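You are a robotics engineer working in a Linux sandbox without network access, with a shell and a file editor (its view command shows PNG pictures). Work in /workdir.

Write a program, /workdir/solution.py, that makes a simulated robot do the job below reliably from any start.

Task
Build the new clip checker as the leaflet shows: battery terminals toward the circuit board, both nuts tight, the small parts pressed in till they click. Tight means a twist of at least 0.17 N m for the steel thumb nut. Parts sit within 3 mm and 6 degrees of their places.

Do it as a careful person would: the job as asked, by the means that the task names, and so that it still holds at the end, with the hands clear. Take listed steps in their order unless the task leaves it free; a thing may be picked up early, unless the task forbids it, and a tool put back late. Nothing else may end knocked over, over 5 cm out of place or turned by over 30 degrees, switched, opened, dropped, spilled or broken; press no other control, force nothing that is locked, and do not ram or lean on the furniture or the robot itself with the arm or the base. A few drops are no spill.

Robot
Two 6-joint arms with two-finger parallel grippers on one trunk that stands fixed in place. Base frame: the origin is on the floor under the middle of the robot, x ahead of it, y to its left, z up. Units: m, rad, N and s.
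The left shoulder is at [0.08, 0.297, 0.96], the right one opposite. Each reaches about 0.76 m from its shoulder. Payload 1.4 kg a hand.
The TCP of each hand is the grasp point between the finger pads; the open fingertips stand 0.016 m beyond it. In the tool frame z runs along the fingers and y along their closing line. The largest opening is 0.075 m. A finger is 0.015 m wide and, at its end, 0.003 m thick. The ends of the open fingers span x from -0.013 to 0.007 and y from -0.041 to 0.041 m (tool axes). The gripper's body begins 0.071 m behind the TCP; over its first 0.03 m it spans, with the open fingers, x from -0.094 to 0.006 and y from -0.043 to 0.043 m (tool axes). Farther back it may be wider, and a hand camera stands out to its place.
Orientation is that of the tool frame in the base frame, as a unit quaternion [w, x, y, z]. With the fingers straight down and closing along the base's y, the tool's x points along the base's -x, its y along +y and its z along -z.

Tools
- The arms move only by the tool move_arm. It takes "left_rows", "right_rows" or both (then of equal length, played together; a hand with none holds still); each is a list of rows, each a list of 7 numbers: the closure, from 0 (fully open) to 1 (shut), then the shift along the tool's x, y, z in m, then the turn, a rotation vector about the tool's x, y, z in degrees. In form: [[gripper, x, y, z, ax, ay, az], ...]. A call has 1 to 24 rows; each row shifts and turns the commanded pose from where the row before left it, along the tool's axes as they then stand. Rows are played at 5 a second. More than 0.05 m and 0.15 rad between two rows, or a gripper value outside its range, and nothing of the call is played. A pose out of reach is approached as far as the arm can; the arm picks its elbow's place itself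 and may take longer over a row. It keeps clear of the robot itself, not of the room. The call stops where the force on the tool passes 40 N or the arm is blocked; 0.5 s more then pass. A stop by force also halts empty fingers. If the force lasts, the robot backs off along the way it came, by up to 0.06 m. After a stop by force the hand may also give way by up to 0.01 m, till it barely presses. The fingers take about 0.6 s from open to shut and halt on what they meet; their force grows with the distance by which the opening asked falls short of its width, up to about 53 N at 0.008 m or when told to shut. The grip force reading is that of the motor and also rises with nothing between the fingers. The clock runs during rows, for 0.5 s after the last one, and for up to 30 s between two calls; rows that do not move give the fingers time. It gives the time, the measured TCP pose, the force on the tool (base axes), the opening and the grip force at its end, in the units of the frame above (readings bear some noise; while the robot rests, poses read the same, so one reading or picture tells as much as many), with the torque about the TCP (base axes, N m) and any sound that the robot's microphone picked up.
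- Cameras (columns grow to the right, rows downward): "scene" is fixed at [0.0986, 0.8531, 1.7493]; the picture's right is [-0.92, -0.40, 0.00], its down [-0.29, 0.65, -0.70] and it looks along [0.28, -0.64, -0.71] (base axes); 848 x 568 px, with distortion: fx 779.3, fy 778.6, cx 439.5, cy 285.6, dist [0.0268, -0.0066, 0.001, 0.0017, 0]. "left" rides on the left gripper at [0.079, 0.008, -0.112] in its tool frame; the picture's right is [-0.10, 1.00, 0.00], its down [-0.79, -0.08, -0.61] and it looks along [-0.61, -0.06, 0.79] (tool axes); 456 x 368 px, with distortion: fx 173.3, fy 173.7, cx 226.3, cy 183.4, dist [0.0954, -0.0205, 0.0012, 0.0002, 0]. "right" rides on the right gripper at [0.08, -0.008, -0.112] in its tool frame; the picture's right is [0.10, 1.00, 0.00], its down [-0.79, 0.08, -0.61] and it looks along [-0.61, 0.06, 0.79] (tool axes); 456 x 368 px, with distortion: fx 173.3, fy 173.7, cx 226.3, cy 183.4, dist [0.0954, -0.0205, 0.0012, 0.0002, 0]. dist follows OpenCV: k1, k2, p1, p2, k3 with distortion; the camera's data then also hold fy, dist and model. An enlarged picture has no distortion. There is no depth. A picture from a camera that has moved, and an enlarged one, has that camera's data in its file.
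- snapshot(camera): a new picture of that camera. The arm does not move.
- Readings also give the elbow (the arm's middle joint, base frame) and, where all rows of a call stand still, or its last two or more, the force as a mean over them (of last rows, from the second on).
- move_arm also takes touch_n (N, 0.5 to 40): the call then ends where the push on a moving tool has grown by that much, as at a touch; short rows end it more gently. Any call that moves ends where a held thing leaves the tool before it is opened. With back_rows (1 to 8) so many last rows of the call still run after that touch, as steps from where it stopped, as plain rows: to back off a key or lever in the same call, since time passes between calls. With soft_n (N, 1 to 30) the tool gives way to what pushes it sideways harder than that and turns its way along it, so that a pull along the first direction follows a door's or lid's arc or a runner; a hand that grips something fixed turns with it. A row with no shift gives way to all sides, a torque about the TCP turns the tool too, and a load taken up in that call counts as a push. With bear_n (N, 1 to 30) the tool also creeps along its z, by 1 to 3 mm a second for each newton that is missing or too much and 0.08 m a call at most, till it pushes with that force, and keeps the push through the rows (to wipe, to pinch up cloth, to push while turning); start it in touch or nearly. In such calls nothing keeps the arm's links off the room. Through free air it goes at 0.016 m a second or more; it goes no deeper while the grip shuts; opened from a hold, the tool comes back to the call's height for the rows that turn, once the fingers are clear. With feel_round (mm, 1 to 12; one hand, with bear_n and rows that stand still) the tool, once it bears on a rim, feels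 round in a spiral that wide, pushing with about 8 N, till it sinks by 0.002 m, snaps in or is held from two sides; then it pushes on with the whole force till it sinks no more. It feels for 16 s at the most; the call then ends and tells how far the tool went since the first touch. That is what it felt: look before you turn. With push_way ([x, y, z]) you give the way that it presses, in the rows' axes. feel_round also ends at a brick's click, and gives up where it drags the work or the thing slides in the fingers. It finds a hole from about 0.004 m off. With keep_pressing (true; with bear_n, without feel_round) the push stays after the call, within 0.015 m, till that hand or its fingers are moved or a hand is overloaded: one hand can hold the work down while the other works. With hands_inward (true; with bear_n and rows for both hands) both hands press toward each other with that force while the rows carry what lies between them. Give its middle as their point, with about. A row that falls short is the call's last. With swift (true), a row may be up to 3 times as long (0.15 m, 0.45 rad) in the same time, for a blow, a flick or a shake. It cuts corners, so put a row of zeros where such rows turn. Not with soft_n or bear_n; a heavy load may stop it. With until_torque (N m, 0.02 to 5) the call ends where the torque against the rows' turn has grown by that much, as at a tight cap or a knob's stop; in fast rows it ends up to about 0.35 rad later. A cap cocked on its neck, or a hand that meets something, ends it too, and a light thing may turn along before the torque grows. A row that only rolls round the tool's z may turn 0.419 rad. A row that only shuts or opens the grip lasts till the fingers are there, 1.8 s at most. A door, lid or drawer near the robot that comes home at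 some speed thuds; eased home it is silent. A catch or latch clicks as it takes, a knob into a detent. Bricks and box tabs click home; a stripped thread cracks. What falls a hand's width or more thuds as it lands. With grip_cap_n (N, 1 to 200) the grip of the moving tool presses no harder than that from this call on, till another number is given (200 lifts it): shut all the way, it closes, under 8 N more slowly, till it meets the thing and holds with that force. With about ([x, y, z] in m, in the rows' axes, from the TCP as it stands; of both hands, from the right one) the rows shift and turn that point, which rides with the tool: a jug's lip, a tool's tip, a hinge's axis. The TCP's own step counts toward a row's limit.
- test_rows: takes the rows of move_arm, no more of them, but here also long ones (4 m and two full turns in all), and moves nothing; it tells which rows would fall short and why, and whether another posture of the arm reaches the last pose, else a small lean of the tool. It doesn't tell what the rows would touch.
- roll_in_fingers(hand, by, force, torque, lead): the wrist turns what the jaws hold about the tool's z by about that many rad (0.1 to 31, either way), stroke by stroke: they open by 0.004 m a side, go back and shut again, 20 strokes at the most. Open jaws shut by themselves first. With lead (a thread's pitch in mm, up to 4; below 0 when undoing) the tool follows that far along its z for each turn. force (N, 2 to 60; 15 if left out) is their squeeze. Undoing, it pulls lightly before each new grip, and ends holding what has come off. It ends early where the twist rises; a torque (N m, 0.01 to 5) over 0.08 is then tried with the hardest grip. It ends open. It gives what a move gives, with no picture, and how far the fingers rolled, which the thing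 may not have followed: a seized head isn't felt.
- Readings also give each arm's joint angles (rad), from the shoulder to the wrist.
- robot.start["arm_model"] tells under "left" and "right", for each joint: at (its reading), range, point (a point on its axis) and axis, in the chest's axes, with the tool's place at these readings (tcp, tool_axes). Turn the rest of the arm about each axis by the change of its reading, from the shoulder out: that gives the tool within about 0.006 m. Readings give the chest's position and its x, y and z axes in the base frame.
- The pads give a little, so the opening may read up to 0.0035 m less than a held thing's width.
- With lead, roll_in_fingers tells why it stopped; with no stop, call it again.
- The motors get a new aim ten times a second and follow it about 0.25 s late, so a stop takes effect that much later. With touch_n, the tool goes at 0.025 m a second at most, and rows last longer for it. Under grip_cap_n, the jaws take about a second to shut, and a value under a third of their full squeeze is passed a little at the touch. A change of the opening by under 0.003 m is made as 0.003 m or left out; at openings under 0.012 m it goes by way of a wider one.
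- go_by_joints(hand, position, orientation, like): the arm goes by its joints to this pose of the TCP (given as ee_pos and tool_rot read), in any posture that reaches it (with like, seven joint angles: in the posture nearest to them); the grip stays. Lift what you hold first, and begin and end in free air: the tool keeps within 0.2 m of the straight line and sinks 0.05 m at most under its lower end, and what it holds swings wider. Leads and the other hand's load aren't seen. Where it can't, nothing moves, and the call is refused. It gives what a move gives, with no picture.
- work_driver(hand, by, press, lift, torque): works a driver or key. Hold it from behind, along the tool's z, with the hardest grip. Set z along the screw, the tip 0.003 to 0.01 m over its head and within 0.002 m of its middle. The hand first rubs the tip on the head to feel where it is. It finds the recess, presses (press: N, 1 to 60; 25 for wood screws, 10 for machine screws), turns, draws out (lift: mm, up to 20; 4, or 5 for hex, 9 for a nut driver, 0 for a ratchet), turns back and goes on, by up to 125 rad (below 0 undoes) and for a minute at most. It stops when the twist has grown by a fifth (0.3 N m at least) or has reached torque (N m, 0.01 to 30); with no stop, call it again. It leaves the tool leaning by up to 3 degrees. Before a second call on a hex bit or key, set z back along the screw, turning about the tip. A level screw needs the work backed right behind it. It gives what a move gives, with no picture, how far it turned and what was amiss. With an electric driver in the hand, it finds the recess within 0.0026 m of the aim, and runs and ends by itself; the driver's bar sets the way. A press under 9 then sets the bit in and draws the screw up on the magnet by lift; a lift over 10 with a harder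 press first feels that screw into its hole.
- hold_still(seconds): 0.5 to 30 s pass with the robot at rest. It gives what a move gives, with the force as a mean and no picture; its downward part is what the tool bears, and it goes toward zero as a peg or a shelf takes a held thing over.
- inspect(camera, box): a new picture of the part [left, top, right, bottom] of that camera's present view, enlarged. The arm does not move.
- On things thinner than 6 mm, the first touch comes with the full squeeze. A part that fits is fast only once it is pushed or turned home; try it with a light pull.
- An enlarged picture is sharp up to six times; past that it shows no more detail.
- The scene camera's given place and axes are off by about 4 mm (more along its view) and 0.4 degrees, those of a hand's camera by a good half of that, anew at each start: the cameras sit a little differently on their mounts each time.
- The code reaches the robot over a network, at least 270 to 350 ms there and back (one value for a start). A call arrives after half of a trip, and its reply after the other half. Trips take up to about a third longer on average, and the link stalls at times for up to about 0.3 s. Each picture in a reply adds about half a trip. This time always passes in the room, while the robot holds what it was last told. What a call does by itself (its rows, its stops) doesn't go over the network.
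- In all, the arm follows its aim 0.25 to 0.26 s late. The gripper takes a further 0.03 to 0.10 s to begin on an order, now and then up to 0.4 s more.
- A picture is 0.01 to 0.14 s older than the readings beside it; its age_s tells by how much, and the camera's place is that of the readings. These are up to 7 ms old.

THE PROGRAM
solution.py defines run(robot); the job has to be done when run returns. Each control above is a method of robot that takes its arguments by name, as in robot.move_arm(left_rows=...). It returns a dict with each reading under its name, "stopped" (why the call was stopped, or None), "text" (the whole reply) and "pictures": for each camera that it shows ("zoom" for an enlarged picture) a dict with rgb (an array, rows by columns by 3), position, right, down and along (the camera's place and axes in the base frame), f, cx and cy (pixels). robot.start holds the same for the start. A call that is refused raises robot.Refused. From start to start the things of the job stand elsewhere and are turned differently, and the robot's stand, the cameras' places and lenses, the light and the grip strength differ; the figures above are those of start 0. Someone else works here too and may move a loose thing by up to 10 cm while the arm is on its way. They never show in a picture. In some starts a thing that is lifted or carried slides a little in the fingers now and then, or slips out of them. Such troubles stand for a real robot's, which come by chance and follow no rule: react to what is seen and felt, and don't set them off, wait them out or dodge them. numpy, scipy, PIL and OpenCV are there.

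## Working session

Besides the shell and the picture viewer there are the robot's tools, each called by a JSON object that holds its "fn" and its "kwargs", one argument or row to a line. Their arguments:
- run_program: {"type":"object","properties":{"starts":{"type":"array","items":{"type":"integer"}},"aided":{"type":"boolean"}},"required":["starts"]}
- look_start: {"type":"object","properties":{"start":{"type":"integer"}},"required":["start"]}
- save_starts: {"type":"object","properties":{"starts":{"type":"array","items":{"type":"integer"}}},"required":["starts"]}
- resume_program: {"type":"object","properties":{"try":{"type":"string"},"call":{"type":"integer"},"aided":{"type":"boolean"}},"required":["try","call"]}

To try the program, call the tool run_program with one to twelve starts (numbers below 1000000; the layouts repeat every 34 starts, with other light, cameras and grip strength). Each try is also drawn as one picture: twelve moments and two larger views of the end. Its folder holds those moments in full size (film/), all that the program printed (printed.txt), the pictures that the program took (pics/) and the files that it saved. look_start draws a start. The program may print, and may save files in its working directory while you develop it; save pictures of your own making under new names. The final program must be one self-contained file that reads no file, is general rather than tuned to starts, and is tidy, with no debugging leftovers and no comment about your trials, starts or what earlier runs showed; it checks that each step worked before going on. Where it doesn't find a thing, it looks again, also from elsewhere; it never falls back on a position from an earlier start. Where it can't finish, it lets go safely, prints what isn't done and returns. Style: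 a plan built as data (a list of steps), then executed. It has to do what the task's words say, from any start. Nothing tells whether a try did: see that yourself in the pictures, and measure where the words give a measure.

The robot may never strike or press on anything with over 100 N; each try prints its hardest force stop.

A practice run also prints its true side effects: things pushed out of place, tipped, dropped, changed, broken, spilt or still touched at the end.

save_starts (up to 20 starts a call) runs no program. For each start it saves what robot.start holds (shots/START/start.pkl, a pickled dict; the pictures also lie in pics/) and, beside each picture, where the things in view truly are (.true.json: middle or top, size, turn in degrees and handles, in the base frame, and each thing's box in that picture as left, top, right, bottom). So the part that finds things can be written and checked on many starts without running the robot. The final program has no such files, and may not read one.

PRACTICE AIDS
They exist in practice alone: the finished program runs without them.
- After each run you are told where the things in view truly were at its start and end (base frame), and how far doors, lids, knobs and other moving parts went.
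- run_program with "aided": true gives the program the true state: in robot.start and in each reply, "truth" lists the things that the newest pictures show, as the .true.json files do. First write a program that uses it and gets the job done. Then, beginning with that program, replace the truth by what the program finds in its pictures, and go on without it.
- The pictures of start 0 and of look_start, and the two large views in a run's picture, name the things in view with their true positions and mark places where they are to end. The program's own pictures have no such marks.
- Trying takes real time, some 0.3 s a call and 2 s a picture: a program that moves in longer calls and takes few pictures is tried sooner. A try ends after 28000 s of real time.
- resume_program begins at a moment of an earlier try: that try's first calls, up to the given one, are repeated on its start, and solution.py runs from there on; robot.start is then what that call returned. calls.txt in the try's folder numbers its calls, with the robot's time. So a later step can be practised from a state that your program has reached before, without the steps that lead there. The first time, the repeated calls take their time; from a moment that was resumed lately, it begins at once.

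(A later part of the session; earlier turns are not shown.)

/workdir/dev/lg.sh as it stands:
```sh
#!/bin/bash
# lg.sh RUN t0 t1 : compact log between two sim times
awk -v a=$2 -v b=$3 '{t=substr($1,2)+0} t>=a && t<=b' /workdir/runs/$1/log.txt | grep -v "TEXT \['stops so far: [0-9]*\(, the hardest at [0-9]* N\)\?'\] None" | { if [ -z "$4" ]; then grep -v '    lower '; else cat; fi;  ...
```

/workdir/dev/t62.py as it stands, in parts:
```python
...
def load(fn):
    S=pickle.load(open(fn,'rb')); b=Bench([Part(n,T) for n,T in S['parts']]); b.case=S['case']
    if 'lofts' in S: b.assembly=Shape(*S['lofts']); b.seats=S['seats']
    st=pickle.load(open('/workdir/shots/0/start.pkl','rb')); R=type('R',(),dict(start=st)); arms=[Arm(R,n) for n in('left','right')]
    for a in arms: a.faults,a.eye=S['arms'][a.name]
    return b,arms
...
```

{"fn": "run_program", "kwargs": {
  "starts": [7,0,1,6,8,11]
}}

```text
start 7: the program ran to its end; ended at 3734 s after 1825 calls; force stops 0; side effects: none; picture: runs/036_start7/film.png
truly, at the start (base frame, m): ballast block middle [0.523, 0.059, 0.755], turned 106.0 degrees; block battery middle [0.532, -0.18, 0.754], turned 135.0 degrees; circuit board middle [0.43, -0.135, 0.759], turned -32.0 degrees; checker panel middle [0.359, 0.21, 0.757], turned 97.0 degrees; plug-in relay middle [0.3, -0.002, 0.759], turned -1.0 degrees; buzzer middle [0.224, -0.185, 0.758], turned -28.0 degrees; test nest middle [0.227, 0.001, 0.761], turned -79.0 degrees; rocker unit middle [0.239, 0.243, 0.759], turned 162.0 degrees; test key top middle [0.474, 0.145, 0.758], turned 22.0 degrees; orange lamp lens middle [0.191, -0.202, 0.747], turned 85.0 degrees; green lamp lens middle [0.306, -0.084, 0.757], turned -5.0 degrees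; red lamp lens middle [0.237, 0.115, 0.757], turned 90.0 degrees; steel thumb nut middle [0.213, 0.168, 0.757], turned 68.0 degrees; steel thumb nut middle [0.192, 0.225, 0.747], turned -148.0 degrees; assembly board middle [0.362, 0.03, 0.751], turned -90.0 degrees; checker case middle [0.407, 0.03, 0.777], turned -90.0 degrees
truly, at the end (base frame, m): ballast block middle [0.432, 0.064, 0.762], turned -90.0 degrees; block battery middle [0.381, 0.065, 0.762], turned -90.0 degrees; circuit board middle [0.408, 0.0, 0.769], turned -90.0 degrees; checker panel middle [0.408, 0.031, 0.795], turned -90.0 degrees; plug-in relay middle [0.429, -0.014, 0.771], turned 90.0 degrees; test nest middle [0.426, 0.056, 0.804], turned -90.0 degrees; rocker unit middle [0.371, 0.066, 0.801], turned 90.0 degrees; test key top middle [0.365, 0.012, 0.801], turned -150.0 degrees; orange lamp lens middle [0.448, 0.009, 0.801], turned -47.0 degrees; green lamp lens middle [0.42, 0.009, 0.801], turned -93.0 degrees; red lamp lens middle [0.392, 0.009, 0.801], turned 31.0 degrees; steel thumb nut middle [0.42, 0.101, 0.799], turned -52.0 degrees; steel thumb nut middle [0.42, -0.039, 0.799], turned -123.0 degrees; assembly board middle [0.362, 0.031, 0.751], turned -90.0 degrees; checker case middle [0.408, 0.031, 0.777], turned -90.0 degrees; orange t-shirt middle [0.36, 0.401, 0.77], its own corners (two of the hem, then the upper outer ends) [[0.307, 0.383, 0.741], [0.319, 0.446, 0.741], [0.348, 0.498, 0.741], [0.406, 0.38, 0.745]], the middle of its top edge [0.35, 0.454, 0.771], 21% lying open
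truly, parts that move: sample box right lid wing turns from 90 (shut) to 0 (open) degrees: 0 at the start, 0 to 0 on the way, 0 at the end; sample box lid flap turns from 90 (shut) to 0 (open) degrees: 0 at the start, 0 to 0 on the way, 0 at the end
nut: the fingers miss the nut
nut: the right arm was stopped: stopped in row 11 (right hand): the held thing left the tool; the commanded pose is now the measured one
orange lens: the orange lens is not held as planned
orange lens: the orange lens is not held as planned
orange lens: the orange lens is not held as planned
orange lens: the right arm was stopped: stopped in row 3 (right hand): the held thing left the tool; the commanded pose is now the measured one
orange lens: the orange lens is not held as planned
orange lens: the fingers do not get round the orange lens
orange lens: the orange lens is not held as planned

start 0: the program ran to its end; ended at 4540 s after 2297 calls; force stops 0; side effects: none; picture: runs/036_start0/film.png
truly, at the start (base frame, m): ballast block middle [0.632, -0.11, 0.753], turned 3.0 degrees; block battery middle [0.561, -0.128, 0.758], turned 147.0 degrees; circuit board middle [0.547, -0.058, 0.759], turned -90.0 degrees; checker panel middle [0.566, 0.278, 0.757], turned -109.0 degrees; plug-in relay middle [0.317, -0.144, 0.759], turned -108.0 degrees; buzzer middle [0.611, 0.091, 0.758], turned 40.0 degrees; test nest middle [0.342, 0.232, 0.761], turned 103.0 degrees; rocker unit middle [0.292, -0.074, 0.749], turned 141.0 degrees; test key top middle [0.595, 0.023, 0.758], turned -43.0 degrees; orange lamp lens middle [0.407, 0.136, 0.757], turned -77.0 degrees; green lamp lens middle [0.313, -0.017, 0.757], turned 136.0 degrees; red lamp lens middle [0.386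, -0.11, 0.757], turned -57.0 degrees; steel thumb nut middle [0.358, 0.022, 0.757], turned -37.0 degrees; steel thumb nut middle [0.415, 0.185, 0.757], turned -142.0 degrees; folded blue t-shirt middle [0.447, -0.299, 0.77], turned -89.0 degrees; folded green t-shirt middle [0.453, -0.293, 0.75], turned -91.0 degrees
truly, at the end (base frame, m): ballast block middle [0.534, 0.113, 0.762], turned -90.0 degrees; block battery middle [0.482, 0.113, 0.762], turned -90.0 degrees; circuit board middle [0.509, 0.048, 0.769], turned -90.0 degrees; checker panel middle [0.51, 0.079, 0.795], turned -90.0 degrees; plug-in relay middle [0.53, 0.034, 0.771], turned -90.0 degrees; buzzer middle [0.495, 0.034, 0.77], turned -66.0 degrees; test nest middle [0.528, 0.104, 0.804], turned -90.0 degrees; rocker unit middle [0.473, 0.114, 0.801], turned 91.0 degrees; orange lamp lens middle [0.55, 0.057, 0.801], turned -73.0 degrees; green lamp lens middle [0.522, 0.057, 0.801], turned -90.0 degrees; red lamp lens middle [0.494, 0.057, 0.801], turned -94.0 degrees; steel thumb nut middle [0.521, 0.009, 0.799], turned 146.0 degrees; steel thumb nut middle [0.521, 0.149, 0.799], turned 105.0 degrees; folded blue t-shirt middle [0.447, -0.299, 0.77], turned -89.0 degrees; folded green t-shirt middle [0.453, -0.293, 0.75], turned -91.0 degrees; orange t-shirt middle [0.46, 0.451, 0.77], its own corners (two of the hem, then the upper outer ends) [[0.407, 0.433, 0.741], [0.419, 0.496, 0.741], [0.448, 0.548, 0.741], [0.506, 0.43, 0.745]], the middle of its top edge [0.45, 0.504, 0.771], 21% lying open
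truly, parts that move: sample box right lid wing turns from 90 (shut) to 0 (open) degrees: 0 at the start, 0 to 0 on the way, 0 at the end; sample box lid flap turns from 90 (shut) to 0 (open) degrees: 0 at the start, 0 to 0 on the way, 0 at the end
panel: the panel does not go into its place
green lens: the green lens is not where it was

start 1: the program ran to its end; ended at 2903 s after 1396 calls; force stops 0; side effects: none; picture: runs/036_start1/film.png
truly, at the start (base frame, m): ballast block middle [0.239, -0.073, 0.753], turned 37.0 degrees; block battery middle [0.485, -0.082, 0.758], turned -179.0 degrees; circuit board middle [0.578, -0.037, 0.757], turned 34.0 degrees; checker panel middle [0.472, 0.213, 0.757], turned 0.0 degrees; plug-in relay middle [0.519, -0.195, 0.759], turned -10.0 degrees; buzzer middle [0.353, -0.129, 0.758], turned 144.0 degrees; test nest middle [0.297, 0.199, 0.761], turned 92.0 degrees; rocker unit middle [0.361, 0.063, 0.759], turned -136.0 degrees; test key top middle [0.268, 0.107, 0.758], turned -20.0 degrees; orange lamp lens middle [0.283, -0.145, 0.757], turned 151.0 degrees; green lamp lens middle [0.584, -0.252, 0.747], turned 131.0 degrees; red lamp lens middle [0.398, -0.167, 0.757], turned -23.0 degrees; steel thumb nut middle [0.491, 0.299, 0.747], turned 174.0 degrees; steel thumb nut middle [0.346, 0.171, 0.757], turned 126.0 degrees; folded blue t-shirt middle [0.397, -0.349, 0.77], turned -89.0 degrees; folded green t-shirt middle [0.403, -0.344, 0.75], turned -91.0 degrees
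truly, at the end (base frame, m): ballast block middle [0.482, 0.064, 0.762], turned -90.0 degrees; block battery middle [0.43, 0.063, 0.762], turned -90.0 degrees; circuit board middle [0.457, -0.001, 0.769], turned -90.0 degrees; checker panel middle [0.458, 0.029, 0.795], turned -90.0 degrees; plug-in relay middle [0.478, -0.015, 0.771], turned 90.0 degrees; buzzer middle [0.443, -0.015, 0.77], turned 104.0 degrees; test nest middle [0.476, 0.054, 0.804], turned 89.0 degrees; rocker unit middle [0.421, 0.064, 0.801], turned -90.0 degrees; test key top middle [0.415, 0.01, 0.801], turned -30.0 degrees; orange lamp lens middle [0.498, 0.007, 0.801], turned -61.0 degrees; green lamp lens middle [0.47, 0.007, 0.801], turned -40.0 degrees; red lamp lens middle [0.442, 0.007, 0.801], turned 17.0 degrees; steel thumb nut middle [0.469, -0.04, 0.799], turned -34.0 degrees; steel thumb nut middle [0.469, 0.1, 0.799], turned -3.0 degrees; folded blue t-shirt middle [0.397, -0.349, 0.77], turned -89.0 degrees; folded green t-shirt middle [0.403, -0.344, 0.75], turned -91.0 degrees
truly, parts that move: sample box lid flap turns from 90 (shut) to 0 (open) degrees: 0 at the start, 0 to 0 on the way, 0 at the end
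nut: the fingers miss the nut

start 6: the program ran to its end; ended at 3518 s after 1781 calls; force stops 0; side effects: none; picture: runs/036_start6/film.png
truly, at the start (base frame, m): ballast block middle [0.669, 0.106, 0.756], turned 137.0 degrees; block battery middle [0.463, -0.118, 0.758], turned -62.0 degrees; circuit board middle [0.683, -0.007, 0.757], turned 109.0 degrees; checker panel middle [0.587, 0.278, 0.757], turned 163.0 degrees; plug-in relay middle [0.597, -0.153, 0.759], turned -167.0 degrees; buzzer middle [0.342, -0.172, 0.748], turned -12.0 degrees; test nest middle [0.463, 0.037, 0.761], turned -151.0 degrees; rocker unit middle [0.548, -0.138, 0.759], turned -95.0 degrees; test key top middle [0.378, 0.06, 0.758], turned -18.0 degrees; orange lamp lens middle [0.34, 0.051, 0.747], turned 139.0 degrees; green lamp lens middle [0.379, 0.295, 0.757], turned 158.0 degrees; red lamp lens middle [0.382, -0.029, 0.757], turned 75.0 degrees; steel thumb nut middle [0.394, 0.342, 0.751], turned 7.0 degrees; steel thumb nut middle [0.455, 0.085, 0.757], turned 19.0 degrees; folded blue t-shirt middle [0.497, -0.299, 0.77], turned -89.0 degrees; folded green t-shirt middle [0.503, -0.293, 0.75], turned -91.0 degrees
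truly, at the end (base frame, m): ballast block middle [0.584, 0.115, 0.762], turned -90.0 degrees; block battery middle [0.532, 0.113, 0.762], turned -90.0 degrees; checker panel middle [0.56, 0.079, 0.795], turned -90.0 degrees; plug-in relay middle [0.58, 0.035, 0.771], turned -90.0 degrees; buzzer middle [0.545, 0.035, 0.77], turned -98.0 degrees; test nest middle [0.578, 0.104, 0.804], turned -90.0 degrees; rocker unit middle [0.523, 0.114, 0.801], turned -90.0 degrees; test key top middle [0.517, 0.06, 0.801], turned -141.0 degrees; orange lamp lens middle [0.6, 0.057, 0.801], turned -149.0 degrees; green lamp lens middle [0.572, 0.057, 0.801], turned -162.0 degrees; red lamp lens middle [0.544, 0.057, 0.801], turned -71.0 degrees; steel thumb nut middle [0.571, 0.01, 0.799], turned -49.0 degrees; steel thumb nut middle [0.571, 0.15, 0.799], turned -30.0 degrees; folded blue t-shirt middle [0.497, -0.299, 0.77], turned -89.0 degrees; folded green t-shirt middle [0.503, -0.293, 0.75], turned -91.0 degrees; orange t-shirt middle [0.51, 0.451, 0.77], its own corners (two of the hem, then the upper outer ends) [[0.457, 0.433, 0.741], [0.469, 0.496, 0.741], [0.498, 0.548, 0.741], [0.556, 0.43, 0.745]], the middle of its top edge [0.5, 0.504, 0.771], 21% lying open
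truly, parts that move: sample box right lid wing turns from 90 (shut) to 0 (open) degrees: 0 at the start, 0 to 0 on the way, 0 at the end; sample box lid flap turns from 90 (shut) to 0 (open) degrees: 0 at the start, 0 to 0 on the way, 0 at the end

start 8: the program ran to its end; ended at 3180 s after 1628 calls; force stops 0; side effects: none; picture: runs/036_start8/film.png
truly, at the start (base frame, m): ballast block middle [0.245, 0.074, 0.754], turned -4.0 degrees; block battery middle [0.303, 0.143, 0.758], turned 65.0 degrees; circuit board middle [0.497, -0.008, 0.759], turned -90.0 degrees; checker panel middle [0.45, 0.336, 0.757], turned 0.0 degrees; plug-in relay middle [0.356, 0.001, 0.759], turned 149.0 degrees; buzzer middle [0.589, -0.124, 0.748], turned -95.0 degrees; test nest middle [0.544, 0.113, 0.761], turned 92.0 degrees; rocker unit middle [0.349, 0.145, 0.759], turned -90.0 degrees; test key top middle [0.247, 0.027, 0.748], turned -76.0 degrees; orange lamp lens middle [0.285, -0.047, 0.757], turned 92.0 degrees; green lamp lens middle [0.586, 0.054, 0.747], turned -51.0 degrees; red lamp lens middle [0.243, -0.061, 0.747], turned -105.0 degrees; steel thumb nut middle [0.265, 0.245, 0.757], turned -105.0 degrees; steel thumb nut middle [0.29, 0.417, 0.747], turned 24.0 degrees; orange t-shirt middle [0.41, 0.501, 0.77], its own corners (two of the hem, then the upper outer ends) [[0.357, 0.483, 0.741], [0.369, 0.546, 0.741], [0.398, 0.598, 0.741], [0.456, 0.48, 0.745]], the middle of its top edge [0.4, 0.554, 0.771], 21% lying open; assembly board middle [0.412, 0.13, 0.751], turned -90.0 degrees
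truly, at the end (base frame, m): ballast block middle [0.482, 0.165, 0.762], turned -90.0 degrees; block battery middle [0.431, 0.164, 0.762], turned -90.0 degrees; circuit board middle [0.457, 0.1, 0.769], turned -90.0 degrees; checker panel middle [0.458, 0.131, 0.795], turned -90.0 degrees; plug-in relay middle [0.478, 0.086, 0.771], turned -90.0 degrees; buzzer middle [0.443, 0.086, 0.77], turned 116.0 degrees; test nest middle [0.476, 0.156, 0.804], turned 90.0 degrees; rocker unit middle [0.421, 0.166, 0.801], turned 91.0 degrees; test key top middle [0.415, 0.112, 0.801], turned -168.0 degrees; orange lamp lens middle [0.498, 0.109, 0.801], turned 91.0 degrees; green lamp lens middle [0.47, 0.109, 0.801], turned 160.0 degrees; red lamp lens middle [0.442, 0.109, 0.801], turned 98.0 degrees; steel thumb nut middle [0.47, 0.2, 0.799], turned -149.0 degrees; steel thumb nut middle [0.47, 0.06, 0.799], turned -67.0 degrees; orange t-shirt middle [0.41, 0.501, 0.77], its own corners (two of the hem, then the upper outer ends) [[0.357, 0.483, 0.741], [0.369, 0.546, 0.741], [0.398, 0.598, 0.741], [0.456, 0.48, 0.745]], the middle of its top edge [0.4, 0.554, 0.771], 21% lying open; assembly board middle [0.412, 0.13, 0.751], turned -90.0 degrees
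truly, parts that move: sample box lid flap turns from 90 (shut) to 0 (open) degrees: 0 at the start, 0 to 0 on the way, 0 at the end

start 11: the program ran to its end; ended at 3051 s after 1487 calls; force stops 0; side effects: none; picture: runs/036_start11/film.png
truly, at the start (base frame, m): ballast block middle [0.585, -0.118, 0.753], turned 127.0 degrees; block battery middle [0.243, -0.088, 0.754], turned 146.0 degrees; circuit board middle [0.497, -0.058, 0.759], turned -90.0 degrees; checker panel middle [0.472, 0.263, 0.757], turned 0.0 degrees; plug-in relay middle [0.546, 0.164, 0.759], turned -117.0 degrees; buzzer middle [0.24, 0.08, 0.748], turned -36.0 degrees; test nest middle [0.364, 0.006, 0.761], turned 54.0 degrees; rocker unit middle [0.387, -0.082, 0.759], turned -133.0 degrees; test key top middle [0.332, 0.115, 0.758], turned 30.0 degrees; orange lamp lens middle [0.408, -0.145, 0.757], turned 102.0 degrees; green lamp lens middle [0.328, -0.05, 0.757], turned 115.0 degrees; red lamp lens middle [0.271, -0.023, 0.757], turned -147.0 degrees; steel thumb nut middle [0.321, 0.367, 0.747], turned 148.0 degrees; steel thumb nut middle [0.246, 0.126, 0.748], turned 37.0 degrees; folded blue t-shirt middle [0.397, -0.299, 0.77], turned -89.0 degrees; folded green t-shirt middle [0.403, -0.293, 0.75], turned -91.0 degrees
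truly, at the end (base frame, m): ballast block middle [0.483, 0.113, 0.762], turned 90.0 degrees; block battery middle [0.431, 0.112, 0.762], turned -90.0 degrees; circuit board middle [0.457, 0.048, 0.769], turned -90.0 degrees; checker panel middle [0.458, 0.079, 0.795], turned -90.0 degrees; plug-in relay middle [0.478, 0.034, 0.771], turned -90.0 degrees; buzzer middle [0.443, 0.034, 0.77], turned 36.0 degrees; test nest middle [0.476, 0.104, 0.804], turned -90.0 degrees; rocker unit middle [0.421, 0.114, 0.801], turned 90.0 degrees; test key top middle [0.415, 0.06, 0.801], turned -75.0 degrees; orange lamp lens middle [0.498, 0.057, 0.801], turned 75.0 degrees; green lamp lens middle [0.47, 0.057, 0.801], turned -46.0 degrees; red lamp lens middle [0.442, 0.057, 0.801], turned 23.0 degrees; steel thumb nut middle [0.47, 0.009, 0.799], turned -109.0 degrees; steel thumb nut middle [0.47, 0.149, 0.799], turned 82.0 degrees; folded blue t-shirt middle [0.397, -0.299, 0.77], turned -89.0 degrees; folded green t-shirt middle [0.403, -0.293, 0.75], turned -91.0 degrees
```

```bash
cd /workdir; for r in 7 0 1 6 8 11; do echo == $r; grep -n "TROUBLE\|DONE\|Traceback\|Hopeless\|pop" runs/036_start$r/log.txt | cut -c1-150; done; grep -n "STEP 13" runs/036_start7/log.txt
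```

```text
== 7
381:[1795s c871] TROUBLE the fingers miss the nut
385:[1820s c885] TROUBLE the right arm was stopped: stopped in row 11 (right hand): the held thing left the tool; the commanded pose is now the measur
538:[2492s c1214]   TEXT ['heard: pop'] None
708:[3053s c1521] TROUBLE the orange lens is not held as planned
716:[3128s c1556] TROUBLE the orange lens is not held as planned
724:[3197s c1583] TROUBLE the orange lens is not held as planned
732:[3265s c1610] TROUBLE the right arm was stopped: stopped in row 3 (right hand): the held thing left the tool; the commanded pose is now the measur
740:[3332s c1639] TROUBLE the orange lens is not held as planned
747:[3406s c1669] TROUBLE the fingers do not get round the orange lens
755:[3469s c1691] TROUBLE the orange lens is not held as planned
821:[3720s c1821] DONE cpu 322.6484 real 5700.2311
== 0
464:[1762s c933] TROUBLE the panel does not go into its place
959:[3941s c1990] TROUBLE the green lens is not where it was
1122:[4531s c2294] DONE cpu 330.8577 real 7202.4773
== 1
299:[1574s c743] TROUBLE the fingers miss the nut
424:[2210s c1038]   TEXT ['heard: pop'] None
631:[2894s c1393] DONE cpu 225.3374 real 4745.675
== 6
828:[3509s c1778] DONE cpu 246.8504 real 6007.1848
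== 8
766:[3168s c1624] DONE cpu 262.0192 real 5059.8031
== 11
674:[3042s c1484] DONE cpu 239.4216 real 4789.221
686:[2935s c1466] STEP 13 orange lens cpu 232.469 real 4773.3793
```

View /workdir/runs/036_start0/film.png

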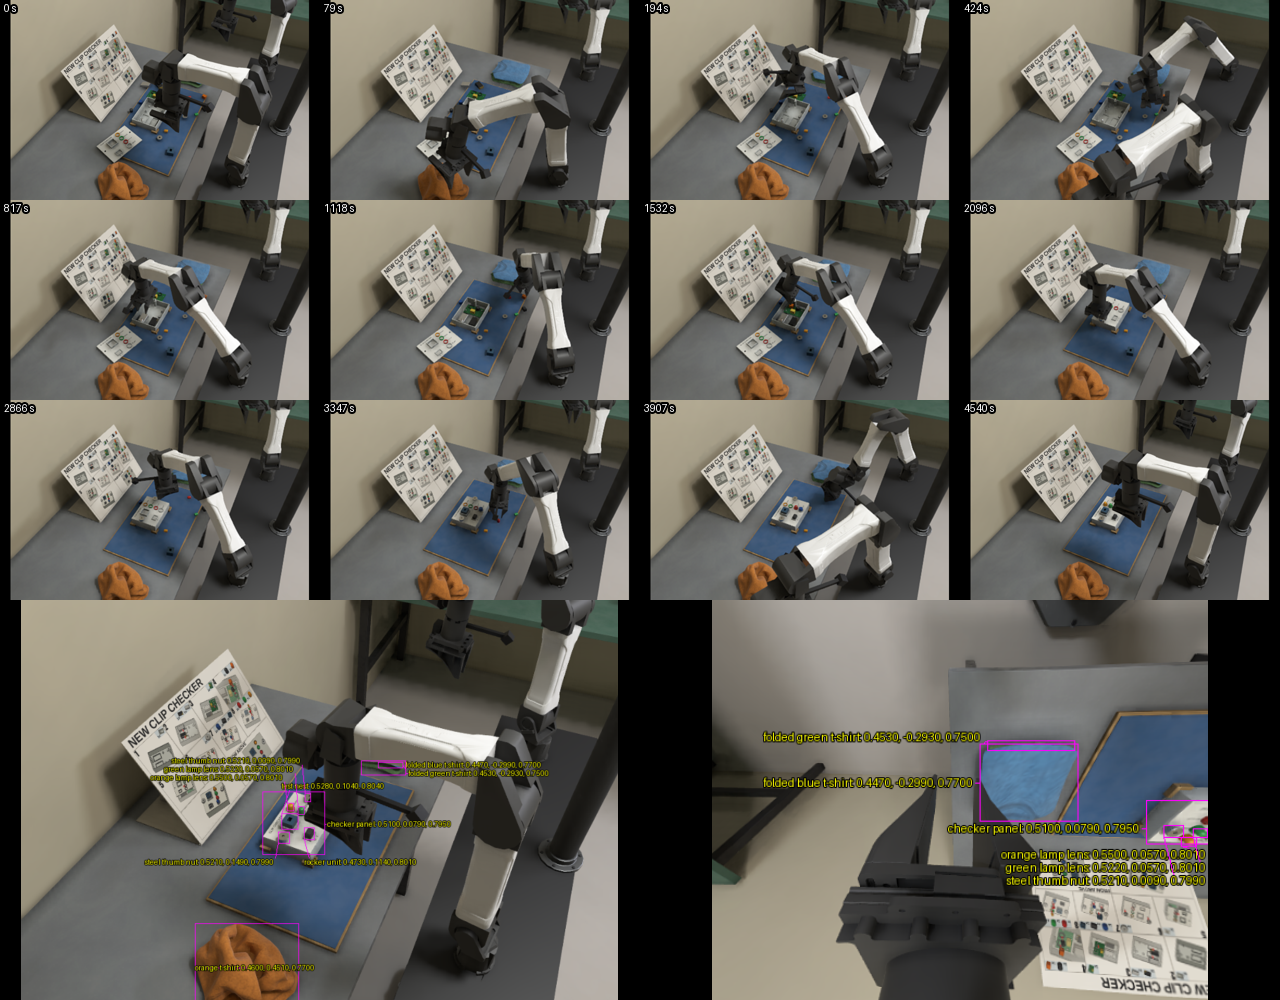

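```bash
cd /workdir; W=160 dev/lg.sh 036_start7 2470 2560; echo; W=160 dev/lg.sh 036_start1 2185 2280; echo; grep -A22 "STEP 8" runs/036_start0/log.txt | tail -3 | cut -c1-120;  awk '/STEP 8/,/STEP 9/' runs/036_start0/log.txt | grep "heard\|measure" | cut -c1-170
```

```text
[2484s] lowered -0.1013 miss [ 0.51 -0.06 -0.1 ]
[2488s] press 8 [ 1.05 0.6 -0.82] [0.03 0.24 0. ] F [-1.1 -0.4 7.1] lag [ 0. 0.03 0.03 -0.04 0.02 0. ]
[2489s] press 12 [ 1.22 1.13 -1.45] [0.02 0.27 0.08] F [ 2.2 -2.4 11.8] lag [ 0. 0.05 0.04 -0.05 0.03 0. ]
[2490s] TEXT ['heard: snap'] None
[2490s] press 16 [ 0.76 0.78 -2.23] [ 0.01 0.02 -0.04] F [ 8.6 -5.8 15.4] lag [ 0. 0.08 0.04 -0.06 0.03 0. ]
[2492s] TEXT ['heard: pop'] None
[2496s] fit167 case [214] share 0.55 len 1774 at [411.3 35. 749.4] tilt 0.3 moved [ 1.99 1.93 -0.32 -0.25 0.1 0.22]
[2505s] fit168 case [215] share 0.52 len 3257 at [409.4 33.2 749.4] tilt 0.5 moved [ 0.11 0.11 -0.29 -0.44 0.28 -0.03]
[2505s] fit169 measure nest [214, 215] share 0.56 len 208 at [427.8 57.9 803.8] tilt 0.8 off [ 0.13 0.46 -0.25 0.45 0.61 -0.09]
[2514s] fit170 case [216] share 0.57 len 2626 at [410.4 33.5 750.1] tilt 0.3 moved [ 1.15 0.36 0.4 -0.34 0.09 0.02]
[2527s] press 8 [0.89 2.17 0.63] [-0.06 0.31 0.29] F [ 1.7 -0.8 8.2] lag [ 0.01 0.04 0.03 -0.01 0. 0. ]
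[2528s] press 12 [ 0.64 1.96 -0.32] [-0.11 0.43 0.18] F [-2. 2. 10.8] lag [ 0.01 0.06 0.04 -0.02 0.01 0. ]
[2530s] press 16 [-0.44 1.02 -0.6 ] [-0.05 0.32 0.09] F [ 4.8 -3. 15.8] lag [ 0. 0.08 0.05 -0.02 0.01 -0. ]
[2531s] TEXT ['heard: snap'] None
[2531s] press 20 [-0.94 1.41 -2.12] [0.27 0.62 0.06] F [-4.5 2.7 18.4] lag [ 0. 0.1 0.07 -0.03 0. 0. ]
[2537s] STEP 11 red lens cpu 195.3233 real 4213.6614
[2537s] ROUTE red lens left cost 22.0965 [0.08 0.92 inf 0. ] direct False lean 10.0003 o3 tip [-4.32 0. 2.72]
[2553s] fit171 sight red lens [217] share 0.50 len 86 at [237.3 117.5 756.4] tilt 89.8 moved [-0.54 -0.63 -0.33 0.89 0.25 0.41]

[2186s] fit138 held rocker [190] share 0.39 len 168 at [420.7 63.7 810.8] tilt 2.1 moved [ 0.17 -0.01 -0.17 -0.5 -2.26 -0.2 ] o14
[2186s] fit139 case [191] share 0.49 len 1504 at [458.5 26.8 749. ] tilt 0.4 moved [-0.17 -0.99 0. -0.48 -0.19 0.09]
[2201s] lowered -1.5051 miss [-0.74 -1.7 -1.51]
[2204s] press 8 [-1.58 -0.68 -2.82] [-0.13 0.17 -0.13] F [-1.4 1.3 6.5] lag [-0. 0.04 0.02 -0. -0.02 0. ]
[2206s] press 12 [-1.47 -0.75 -3.93] [-0.22 0.22 -0.09] F [ 1.1 -1.1 12.5] lag [-0. 0.06 0.03 -0.01 -0.03 0. ]
[2207s] press 16 [-2.83 -2.57 -4.62] [-0.34 0.26 -0.34] F [ 2.1 -0.6 16.1] lag [-0.01 0.09 0.04 -0.01 -0.04 0. ]
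[2208s] TEXT ['heard: snap'] None
[2208s] press 20 [-1.88 -0.78 -6.29] [-0.28 0.64 -0.1 ] F [-3.8 2.6 18.3] lag [-0. 0.1 0.06 -0.02 -0.05 0.01]
[2210s] TEXT ['heard: pop'] None
[2212s] TEXT ['heard: snap'] None
[2215s] STEP 10 nest cpu 164.8339 real 3867.5635
[2215s] ROUTE nest left cost 0.3892 [0. 0.39 0. 0. ] direct True lean 0.0003 o44 tip [-3. 0. 1.]
[2226s] fit140 sight nest [192] share 0.60 len 223 at [296.5 198.2 760.5] tilt 0.4 moved [-0.08 1.18 -0.54 -0.24 0.37 0.02]
[2236s] at grip: miss [-0.04 0.5 0.4 0.1 -0.03 -0.06] F [0.2 0.7 1.7]
[2239s] shut: opening 27.0 of 28.0 moved [-1.15 -0.15 -0.26 0.11 -0.07 -0.29] grip force 41.5
[2242s] fit141 held nest [193] share 0.55 len 200 at [295.3 197.4 795.2] tilt 0.2 moved [ 0.26 0.1 0.41 0.15 -0.1 -0.44] o27
[2242s] give True [475.62 52.94 804. ] tilt 0.0 lean 0.178 o44 q [0.47 0.81 1.31 0.96 1.55 1.99]
[2248s] fit142 held nest [194] share 0.49 len 200 at [474.8 53.4 839.3] tilt 0.6 moved [-0. 0.01 0.02 0.05 -0.15 0.12] o27
[2248s] fit143 case [195] share 0.56 len 1595 at [458. 27.1 749.1] tilt 0.2 moved [ 0.47 -0.85 -0.55 -0.18 0.03 -0.27]
[2253s] fit144 held nest [196] share 0.45 len 198 at [474.7 52.7 820.1] tilt 0.1 moved [-0.03 0.01 0.03 0.07 -0.05 -0.05] o27
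[2253s] fit145 case [197] share 0.54 len 1575 at [458.3 27.4 748.7] tilt 0.2 moved [ 0.21 0.26 -0.45 -0.03 0.04 0.18]
[2278s] lowered -1.1971 miss [ 0.34 0.22 -1.2 ]

[2939s c1460]   lowered 2.7988 miss [ 0.4  -1.55  2.8 ]
[2942s c1462] fit195 held key top pics [247] share 0.73 len 116 at [473.8  56.7 811.9] tilt 0.6 moved [-0.05 -0.06  0.13
[2942s c1463] fit196 case pics [248] share 0.60 len 994 at [517.4  74.7 750.4] tilt 0.4 moved [ 0.46  0.71 -0.2   0.04  
[2984s c1491] fit199 measure key top pics [249, 250] share 0.67 len 120 at [472.4  58.5 801.1] tilt 0.3 off [ 0.27  0.22 -0.07  0.11  0.23 -0.  ]
[3019s c1513]   TEXT ['heard: snap'] None
```

```bash
cd /workdir; W=200 dev/lg.sh 036_start7 2935 3580
```

```text
[2935s] STEP 13 orange lens cpu 232.469 real 4773.3793
[2935s] ROUTE orange lens right cost 24.7933 [2.31 1.16 inf 0. ] direct False lean 20.0005 o3 tip [-2.99 0. 4.81]
[2960s] fit201 sight orange lens [247] share 0.67 len 85 at [ 188.2 -197. 747.4] tilt 88.6 moved [-1.3 0.61 0.39 0.97 1.3 -0.49]
[2972s] at grip: miss [ 0.05 0.05 -0.36 -0.03 -0.12 -0.27] F [ 0. -0.2 1.7]
[2974s] shut: opening 11.8 of 14.0 moved [ 0.19 -0.43 -0.38 0.08 -0.12 -0.09] grip force 45.4
[2977s] fit202 held orange lens [248] share 0.45 len 61 at [ 188.7 -199.2 783. ] tilt 89.1 moved [-0.57 -1.48 -0.49 -0.01 -0.19 0.03] o118
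[2977s] give False [ 296. -136. 756.7] tilt 90.0 lean 20.1867 o3 q [0.25 0.4 2.41 0.31 1.19 1.66]
[2987s] fit203 held orange lens [249] share 0.55 len 56 at [ 294.7 -136.3 793.8] tilt 90.1 moved [ 0.07 -1.2 -0.07 0.01 0.14 -0.02] o118
[3006s] fit204 sight orange lens [250] share 0.65 len 85 at [ 296. -136.4 756.9] tilt 89.5 moved [ 1.24 -1.05 0.24 0.43 0.31 0.4 ]
[3006s] ROUTE orange lens right cost 15.0199 [2.19 2.33 inf 0. ] direct False lean 40.0 o3 tip [ 1.41 0. -1.48]
[3026s] fit205 sight orange lens [251] share 0.71 len 85 at [ 294.8 -133.1 758.2] tilt 88.7 moved [-0.61 2.78 1.53 1.23 0.22 0.57]
[3041s] at grip: miss [-0.42 0.56 -0.19 0.07 -0.06 -0.02] F [-2.1 -2.2 1.1]
[3044s] shut: o of 14.0 moved [ 0.15 -0.06 -0.51 -0.06 0.07 0.16] grip force 8.9
[3053s] TROUBLE the orange lens is not held as planned
[3075s] lead orange lens 0.70 [ 309.98 -231.28 744.71]
[3087s] fit206 orange lens [257, 258] share 0.69 len 97 at [ 309.3 -231. 749.1] tilt 89.3 lead orange lens ways [47.41 31.85] rivals {}
[3087s] missing []
[3087s] ROUTE orange lens right cost 30.3231 [ 7.75 1.55 inf -15. ] direct False lean 0.0007 o2 tip [ 3. 0. -6.6]
[3103s] fit207 sight orange lens [259] share 0.76 len 93 at [ 310.7 -232. 748.8] tilt 89.8 moved [ 1.63 -0.58 1.77 0.19 0.1 0.04]
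[3117s] at grip: miss [-0.06 -0.74 -0.42 -0.04 0.02 0.27] F [0.2 0. 0.1]
[3119s] shut: o of 14.0 moved [ 2.26 -0.92 2.61 -0.42 -0.67 0.33] grip force 0.2
[3128s] TROUBLE the orange lens is not held as planned
[3136s] lead orange lens 0.69 [ 312.17 -229.4 747.01]
[3151s] fit208 orange lens [261, 262] share 0.63 len 91 at [ 312.3 -231. 747.2] tilt 90.7 lead orange lens ways [38.89 14.38] rivals {}
[3151s] missing []
[3151s] ROUTE orange lens right cost 33.2978 [ 10.72 1.55 inf -15. ] direct False lean 0.0002 o2 tip [ 3. 0. -6.6]
[3173s] fit209 sight orange lens [263] share 0.78 len 94 at [ 312.2 -231.2 748.5] tilt 92.0 moved [ 0.07 -0.29 1.58 -1.48 -1.4 0.42]
[3185s] at grip: miss [-1.57 -0.49 -1.35 -0.17 0.45 -0.02] F [-2.2 -0.3 0.8]
[3188s] shut: o of 14.0 moved [ 0.69 -0.82 2.52 -0.56 -0.3 -0.04] grip force 0.2
[3197s] TROUBLE the orange lens is not held as planned
[3205s] lead orange lens 0.68 [ 312.9 -228.85 750. ]
[3220s] fit210 orange lens [265, 266] share 0.66 len 90 at [ 313.7 -230.7 747.7] tilt 90.3 lead orange lens ways [41.42 26.62] rivals {}
[3220s] missing []
[3220s] ROUTE orange lens right cost 34.8985 [ 12.47 1.33 inf -15. ] direct False lean 9.9999 o2 tip [ 3.56 0. -4.53]
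[3243s] fit211 sight orange lens [267] share 0.76 len 99 at [ 312.8 -231.1 747.6] tilt 92.4 moved [-0.64 -0.28 0.64 -2. -1.38 0.38]
[3257s] at grip: miss [ 0.07 0.81 -0.22 0.05 -0.07 0.21] F [ 1.7 0.3 -0.9]
[3258s] TEXT ['stopped in row 3 (right hand): the held thing left the tool; the commanded pose is now the measured one
[3265s] TROUBLE the right arm was stopped: stopped in row 3 (right hand): the held thing left the tool; the commanded pose is now the measured one
[3276s] lead orange lens 0.70 [ 314.54 -230.52 748.39]
[3291s] fit212 orange lens [269, 270] share 0.68 len 90 at [ 313.3 -232.3 746.7] tilt 90.4 lead orange lens ways [42.25 20.12] rivals {}
[3291s] missing []
[3291s] ROUTE orange lens right cost 32.4707 [ 8.07 3.08 inf -15. ] direct False lean 20.0002 o2 tip [-1.96 0. -4.98]
[3307s] fit213 sight orange lens [271] share 0.64 len 81 at [ 313.4 -233.5 747. ] tilt 90.2 moved [ 0.22 -1.26 0.02 -0.85 0.59 0. ]
[3320s] at grip: miss [-1.85 -0.69 0.74 -0.18 0.57 0.31] F [-3.1 0.1 2.5]
[3323s] shut: o of 14.0 moved [ 3.41 1.48 4.23 0.63 -0.23 -0.1 ] grip force 15.8
[3332s] TROUBLE the orange lens is not held as planned
[3340s] lead orange lens 0.69 [ 314.04 -235.61 745.95]
[3356s] fit214 orange lens [273, 274] share 0.73 len 97 at [ 315.2 -234.8 745.8] tilt 92.8 lead orange lens ways [51.69 22.7 ] rivals {}
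[3356s] missing []
[3356s] ROUTE orange lens left cost 30.9238 [ 6.42 2.31 inf -15. ] direct False lean 40.0017 o22 tip [-1.26 0. -7.88]
[3386s] fit215 sight orange lens [275] share 0.41 len 80 at [ 318.9 -236.8 750.1] tilt 91.5 moved [ 4.66 -2.34 3.14 -1.15 -1. 0.91]
[3400s] at grip: miss [ 2.61 -6.65 11.99 -1.59 -0.66 -0.09] F [-3.4 6.8 8.5]
[3406s] TROUBLE the fingers do not get round the orange lens
[3422s] lead orange lens 0.70 [ 315.09 -233.93 745.98]
[3434s] fit216 orange lens [277, 278] share 0.64 len 92 at [ 314.9 -234. 745.7] tilt 89.5 lead orange lens ways [40.97 15.87] rivals {}
[3434s] missing []
[3434s] ROUTE orange lens right cost 31.1306 [6.73 3.08 inf 0. ] direct False lean 19.9998 o2 tip [-1.96 0. -4.98]
[3451s] fit217 sight orange lens [279] share 0.66 len 83 at [ 313.5 -232.6 747.2] tilt 91.7 moved [-1.55 1.48 0.22 -1.75 -0.53 0.12]
[3458s] at grip: miss [ 0.11 -0.23 1.53 0.18 -0.02 -0.39] F [-2.1 -0.7 2.9]
[3460s] shut: o of 14.0 moved [ 1.21 2.01 3.67 0.49 -0.16 -0.14] grip force 14.0
[3469s] TROUBLE the orange lens is not held as planned
[3477s] lead orange lens 0.68 [ 314.29 -236.63 745.93]
[3492s] fit218 orange lens [281, 282] share 0.69 len 97 at [ 314.8 -236.4 745.7] tilt 92.5 lead orange lens ways [47.36 19.83] rivals {}
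[3492s] missing []
[3492s] ROUTE orange lens left cost 31.745 [7.24 2.31 inf 0. ] direct False lean 40.0011 o2 tip [-1.26 0. -7.88]
[3518s] fit219 sight orange lens [283] share 0.44 len 82 at [ 318.7 -235.9 750.8] tilt 92.3 moved [ 4.18 -0.69 3.88 -1.6 -1.6 -1.46]
[3531s] at grip: miss [-0.56 -0.01 2.22 0.07 0.07 -0.03] F [-2.3 2.8 3.6]
[3533s] shut: opening 13.1 of 14.0 moved [ 0.74 -2.31 2.53 -0.75 -0.46 0.2 ] grip force 38.9
[3536s] fit220 held orange lens [284] share 0.29 len 84 at [ 322.6 -240.6 780.9] tilt 93.4 moved [ 1.41 -0.32 0.87 0.02 -0.74 0.02] o131
[3536s] give False [272. 128. 756.7] tilt 90.0 lean 39.2639 o3 q [ 0.43 0.44 2.29 0.51 0.89 -1.73]
[3548s] fit221 held orange lens [285] share 0.33 len 85 at [273.6 127.4 794.1] tilt 90.2 moved [-0.16 0.09 0.11 -0.02 -0.57 -0.03] o131
[3567s] fit222 sight orange lens [286] share 0.47 len 82 at [273.9 133.2 757.1] tilt 90.5 moved [ 1.88 4.62 0.44 -0.4 0.28 -1.07]
[3567s] ROUTE orange lens left cost 15.0198 [2.19 2.33 inf 0. ] direct False lean 40.0 o3 tip [ 1.41 0. -1.48]
```

```bash
cd /workdir; cat dev/fs.py | head -20; python3 - <<'E'
import pickle,cv2,numpy as np
ims=[pickle.load(open(f'/workdir/runs/036_start7/seen/{n}.pkl','rb'))['rgb'] for n in (251,256,257,258,259,273,275,283)]
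ims=[cv2.resize((255*(i/255.)**0.7).astype(np.uint8),(400,322)) for i in ims]
cv2.imwrite('/workdir/dev/v.png',np.vstack([np.hstack(ims[:4]),np.hstack(ims[4:])])[...,::-1])
E
```

```text
"""fs.py RUN n1 n2 ... : sheet of fit overlays -> dev/v.png"""
import sys,glob,cv2,numpy as np
def sheet(files,out='/workdir/dev/v.png',h=300,W=1500):
    rows=[[]]
    for f in files:
        im=cv2.imread(f); s=min(h/im.shape[0],500/im.shape[1]); im=cv2.resize(im,None,fx=s,fy=s,interpolation=cv2.INTER_AREA if s<1 else cv2.INTER_CUBIC)
        im=np.pad(im,((0,h-im.shape[0]+2),(0,3),(0,0))); cv2.putText(im,f.split('/')[-1][:-4],(3,14),0,0.5,(0,255,255),1)
        if sum(i.shape[1] for i in rows[-1])+im.shape[1]>W: rows.append([])
        rows[-1].append(im)
    rows=[np.hstack(r) for r in rows]; w=max(r.shape[1] for r in rows)
    cv2.imwrite(out,np.vstack([np.pad(r,((0,0),(0,w-r.shape[1]),(0,0))) for r in rows]))
if __name__=='__main__':
    run=sorted(glob.glob(f'/workdir/runs/{sys.argv[1]}*'))[0]
    sheet([f for n in sys.argv[2:] for f in sorted(glob.glob(f'{run}/fits/{n}_*.jpg'))])
```

View /workdir/dev/v.png

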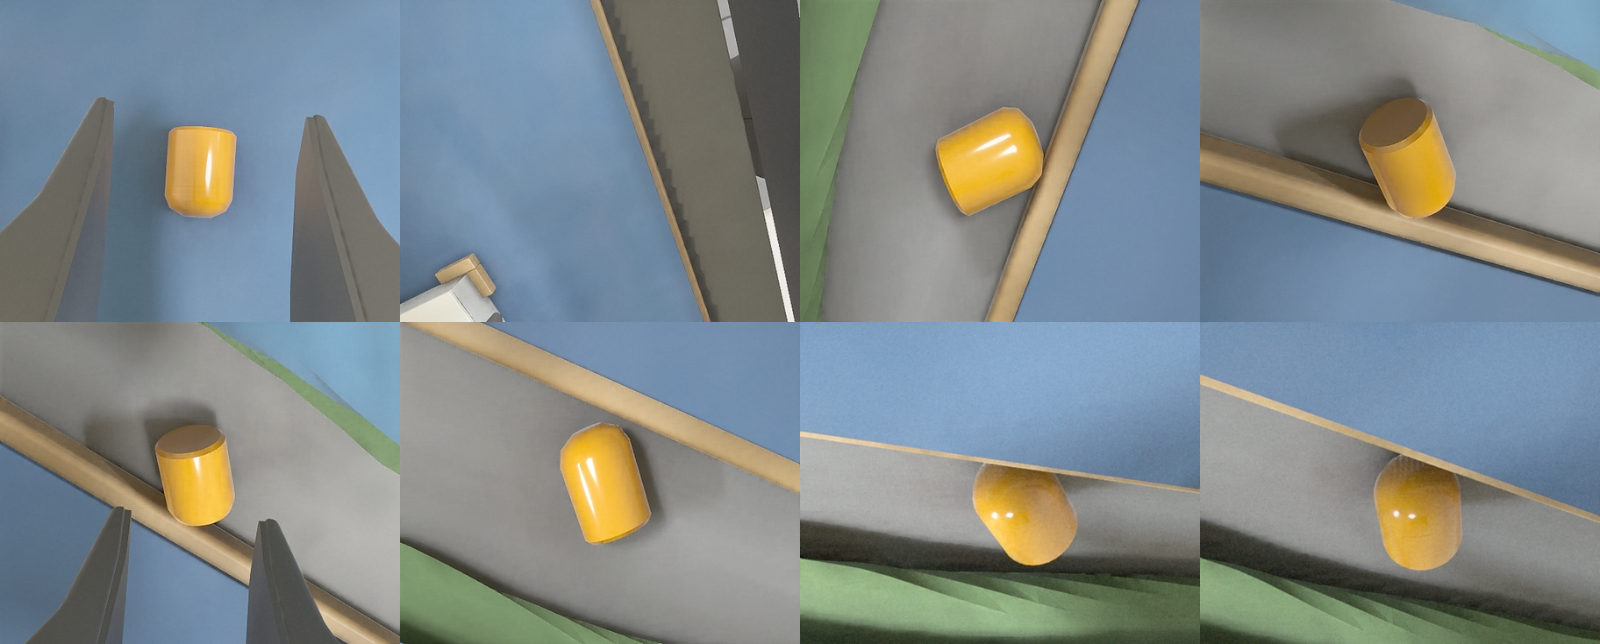

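```bash
cd /workdir; W=170 dev/lg.sh 036_start7 1740 1900 | grep -v "fit.* case"; echo; W=170 dev/lg.sh 036_start1 1530 1640| grep -v "fit.* case"
```

```text
[1758s] fit120 sight nut [170] share 0.70 len 206 at [421.8 -36.9 807.1] tilt 0.4 moved [0.63 0.01 1.83 0.38 0.18 0.14]
[1779s] stroke 0 miss [-2.36 1.56 -1.72 0.15 -0.41 1.27] F [ 1.34 1.09 -1.09] M [0. 0. 0.03]
[1789s] fit121 sight nut [171] share 0.69 len 196 at [421.3 -37.6 806.3] tilt 0.3 moved [-0.47 -0.64 -0.44 0.26 -0.08 -3.47]
[1795s] TROUBLE the fingers miss the nut
[1799s] STROKE right 152.0 lean 5.0
[1803s] fit122 sight nut [172] share 0.71 len 206 at [421.6 -37.7 806.6] tilt 0.2 moved [ 0.44 -0.79 1.35 0.19 0.11 -3.6 ]
[1820s] TEXT ['stopped in row 11 (right hand): the held thing left the tool; the commanded pose is now the measured one
[1820s] TROUBLE the right arm was stopped: stopped in row 11 (right hand): the held thing left the tool; the commanded pose is now the measured one
[1824s] STROKE right 152.0 lean 5.0
[1834s] fit123 sight nut [173] share 0.71 len 205 at [421.9 -38.9 804.1] tilt 0.4 moved [ 0.73 -2.04 -1.2 0.15 0.34 -0.94]
[1852s] stroke 0 miss [-1.86 2.19 -3.3 0.22 0.53 0.64] F [ 1.85 1.08 -0.11] M [0. 0.05 0.08]
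[1862s] fit124 sight nut [174] share 0.71 len 183 at [421.1 -38.3 803.5] tilt 0.1 moved [-0.81 0.64 -0.16 0.02 0.1 -3.38]
[1874s] stroke 0 miss [-2.63 2.91 -2.73 0.13 0.43 1.11] F [0.98 1.25 0.32] M [-0.02 -0.01 0.08]
[1883s] fit125 sight nut [175] share 0.71 len 185 at [421. -37.4 802.9] tilt 0.2 moved [-0.66 1.35 -0.28 0.1 0.16 2.24]
[1895s] stroke 0 miss [-1.89 1.65 -2.08 0.04 0.61 0.55] F [1.13 0.98 0.47] M [0.01 0.06 0.05]

[1535s] stroke 0 miss [-1.69 2.1 -3.63 1.95 0.03 1.18] F [ 1.91 1.49 -0.06] M [0.07 0.15 0.05]
[1545s] fit93 sight nut [148] share 0.61 len 184 at [468.9 95.2 799.9] tilt 0.6 moved [ 0. -0.26 0.13 -0.59 -0.07 -0.29]
[1558s] stroke 0 miss [-2.53 3.53 -1.83 2.21 0.21 1.48] F [1. 2.94 0.57] M [-0.09 0.1 0.08]
[1568s] fit94 sight nut [149] share 0.57 len 77 at [471.3 97.1 799.5] tilt 0.3 moved [ 2.34 1.71 0.17 -0.09 0.3 1.61]
[1574s] TROUBLE the fingers miss the nut
[1579s] STROKE left 152.0 lean 10.0
[1584s] fit95 sight nut [150] share 0.57 len 192 at [470.3 97.2 800.5] tilt 0.5 moved [ 0.55 -0.73 -5.15 -0.53 0.12 -0.32]
[1596s] TEXT ['stopped in row 12 (left hand): the torque grew by the amount asked; the commanded pose is now the measured one
[1596s] stroke 1 miss [-2.39 -3.81 0.65 0.19 0.23 85.97] F [ 0.6 -0.1 -0.1] M [-0.08 -0.03 -0.04]
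[1602s] fit96 sight nut [151] share 0.60 len 180 at [469.2 97.4 798.9] tilt 0.6 moved [-1.03 0.16 -1.6 -0.54 0.26 0.14]
[1606s] TEXT ['stopped in row 3 (left hand): the torque grew by the amount asked; the commanded pose is now the measured one
[1606s] stroke 2 miss [ 0.47 -7.54 2.01 -0.05 0.16 150.71] F [-1.4 0.6 0.4] M [ 0.02 0.01 -0.05]
[1625s] fit99 measure nut [152, 153] share 0.47 len 200 at [469. 98.7 798.7] tilt 1.0 off [-0.7 -0.7 0.33 0.89 -0.54 0. ]
[1625s] STEP 7 nut cpu 139.4192 real 2849.1901
[1625s] ROUTE nut left cost 2.8596 [0.78 1.21 0.87 0. ] direct True lean 10.0006 o404 tip [ 0.12 0. -3.1 ]
[1636s] fit100 sight nut [154] share 0.51 len 217 at [490.6 301.9 747.3] tilt 0.3 moved [-0.32 2.49 0.35 0.1 0.31 -0.44]
```

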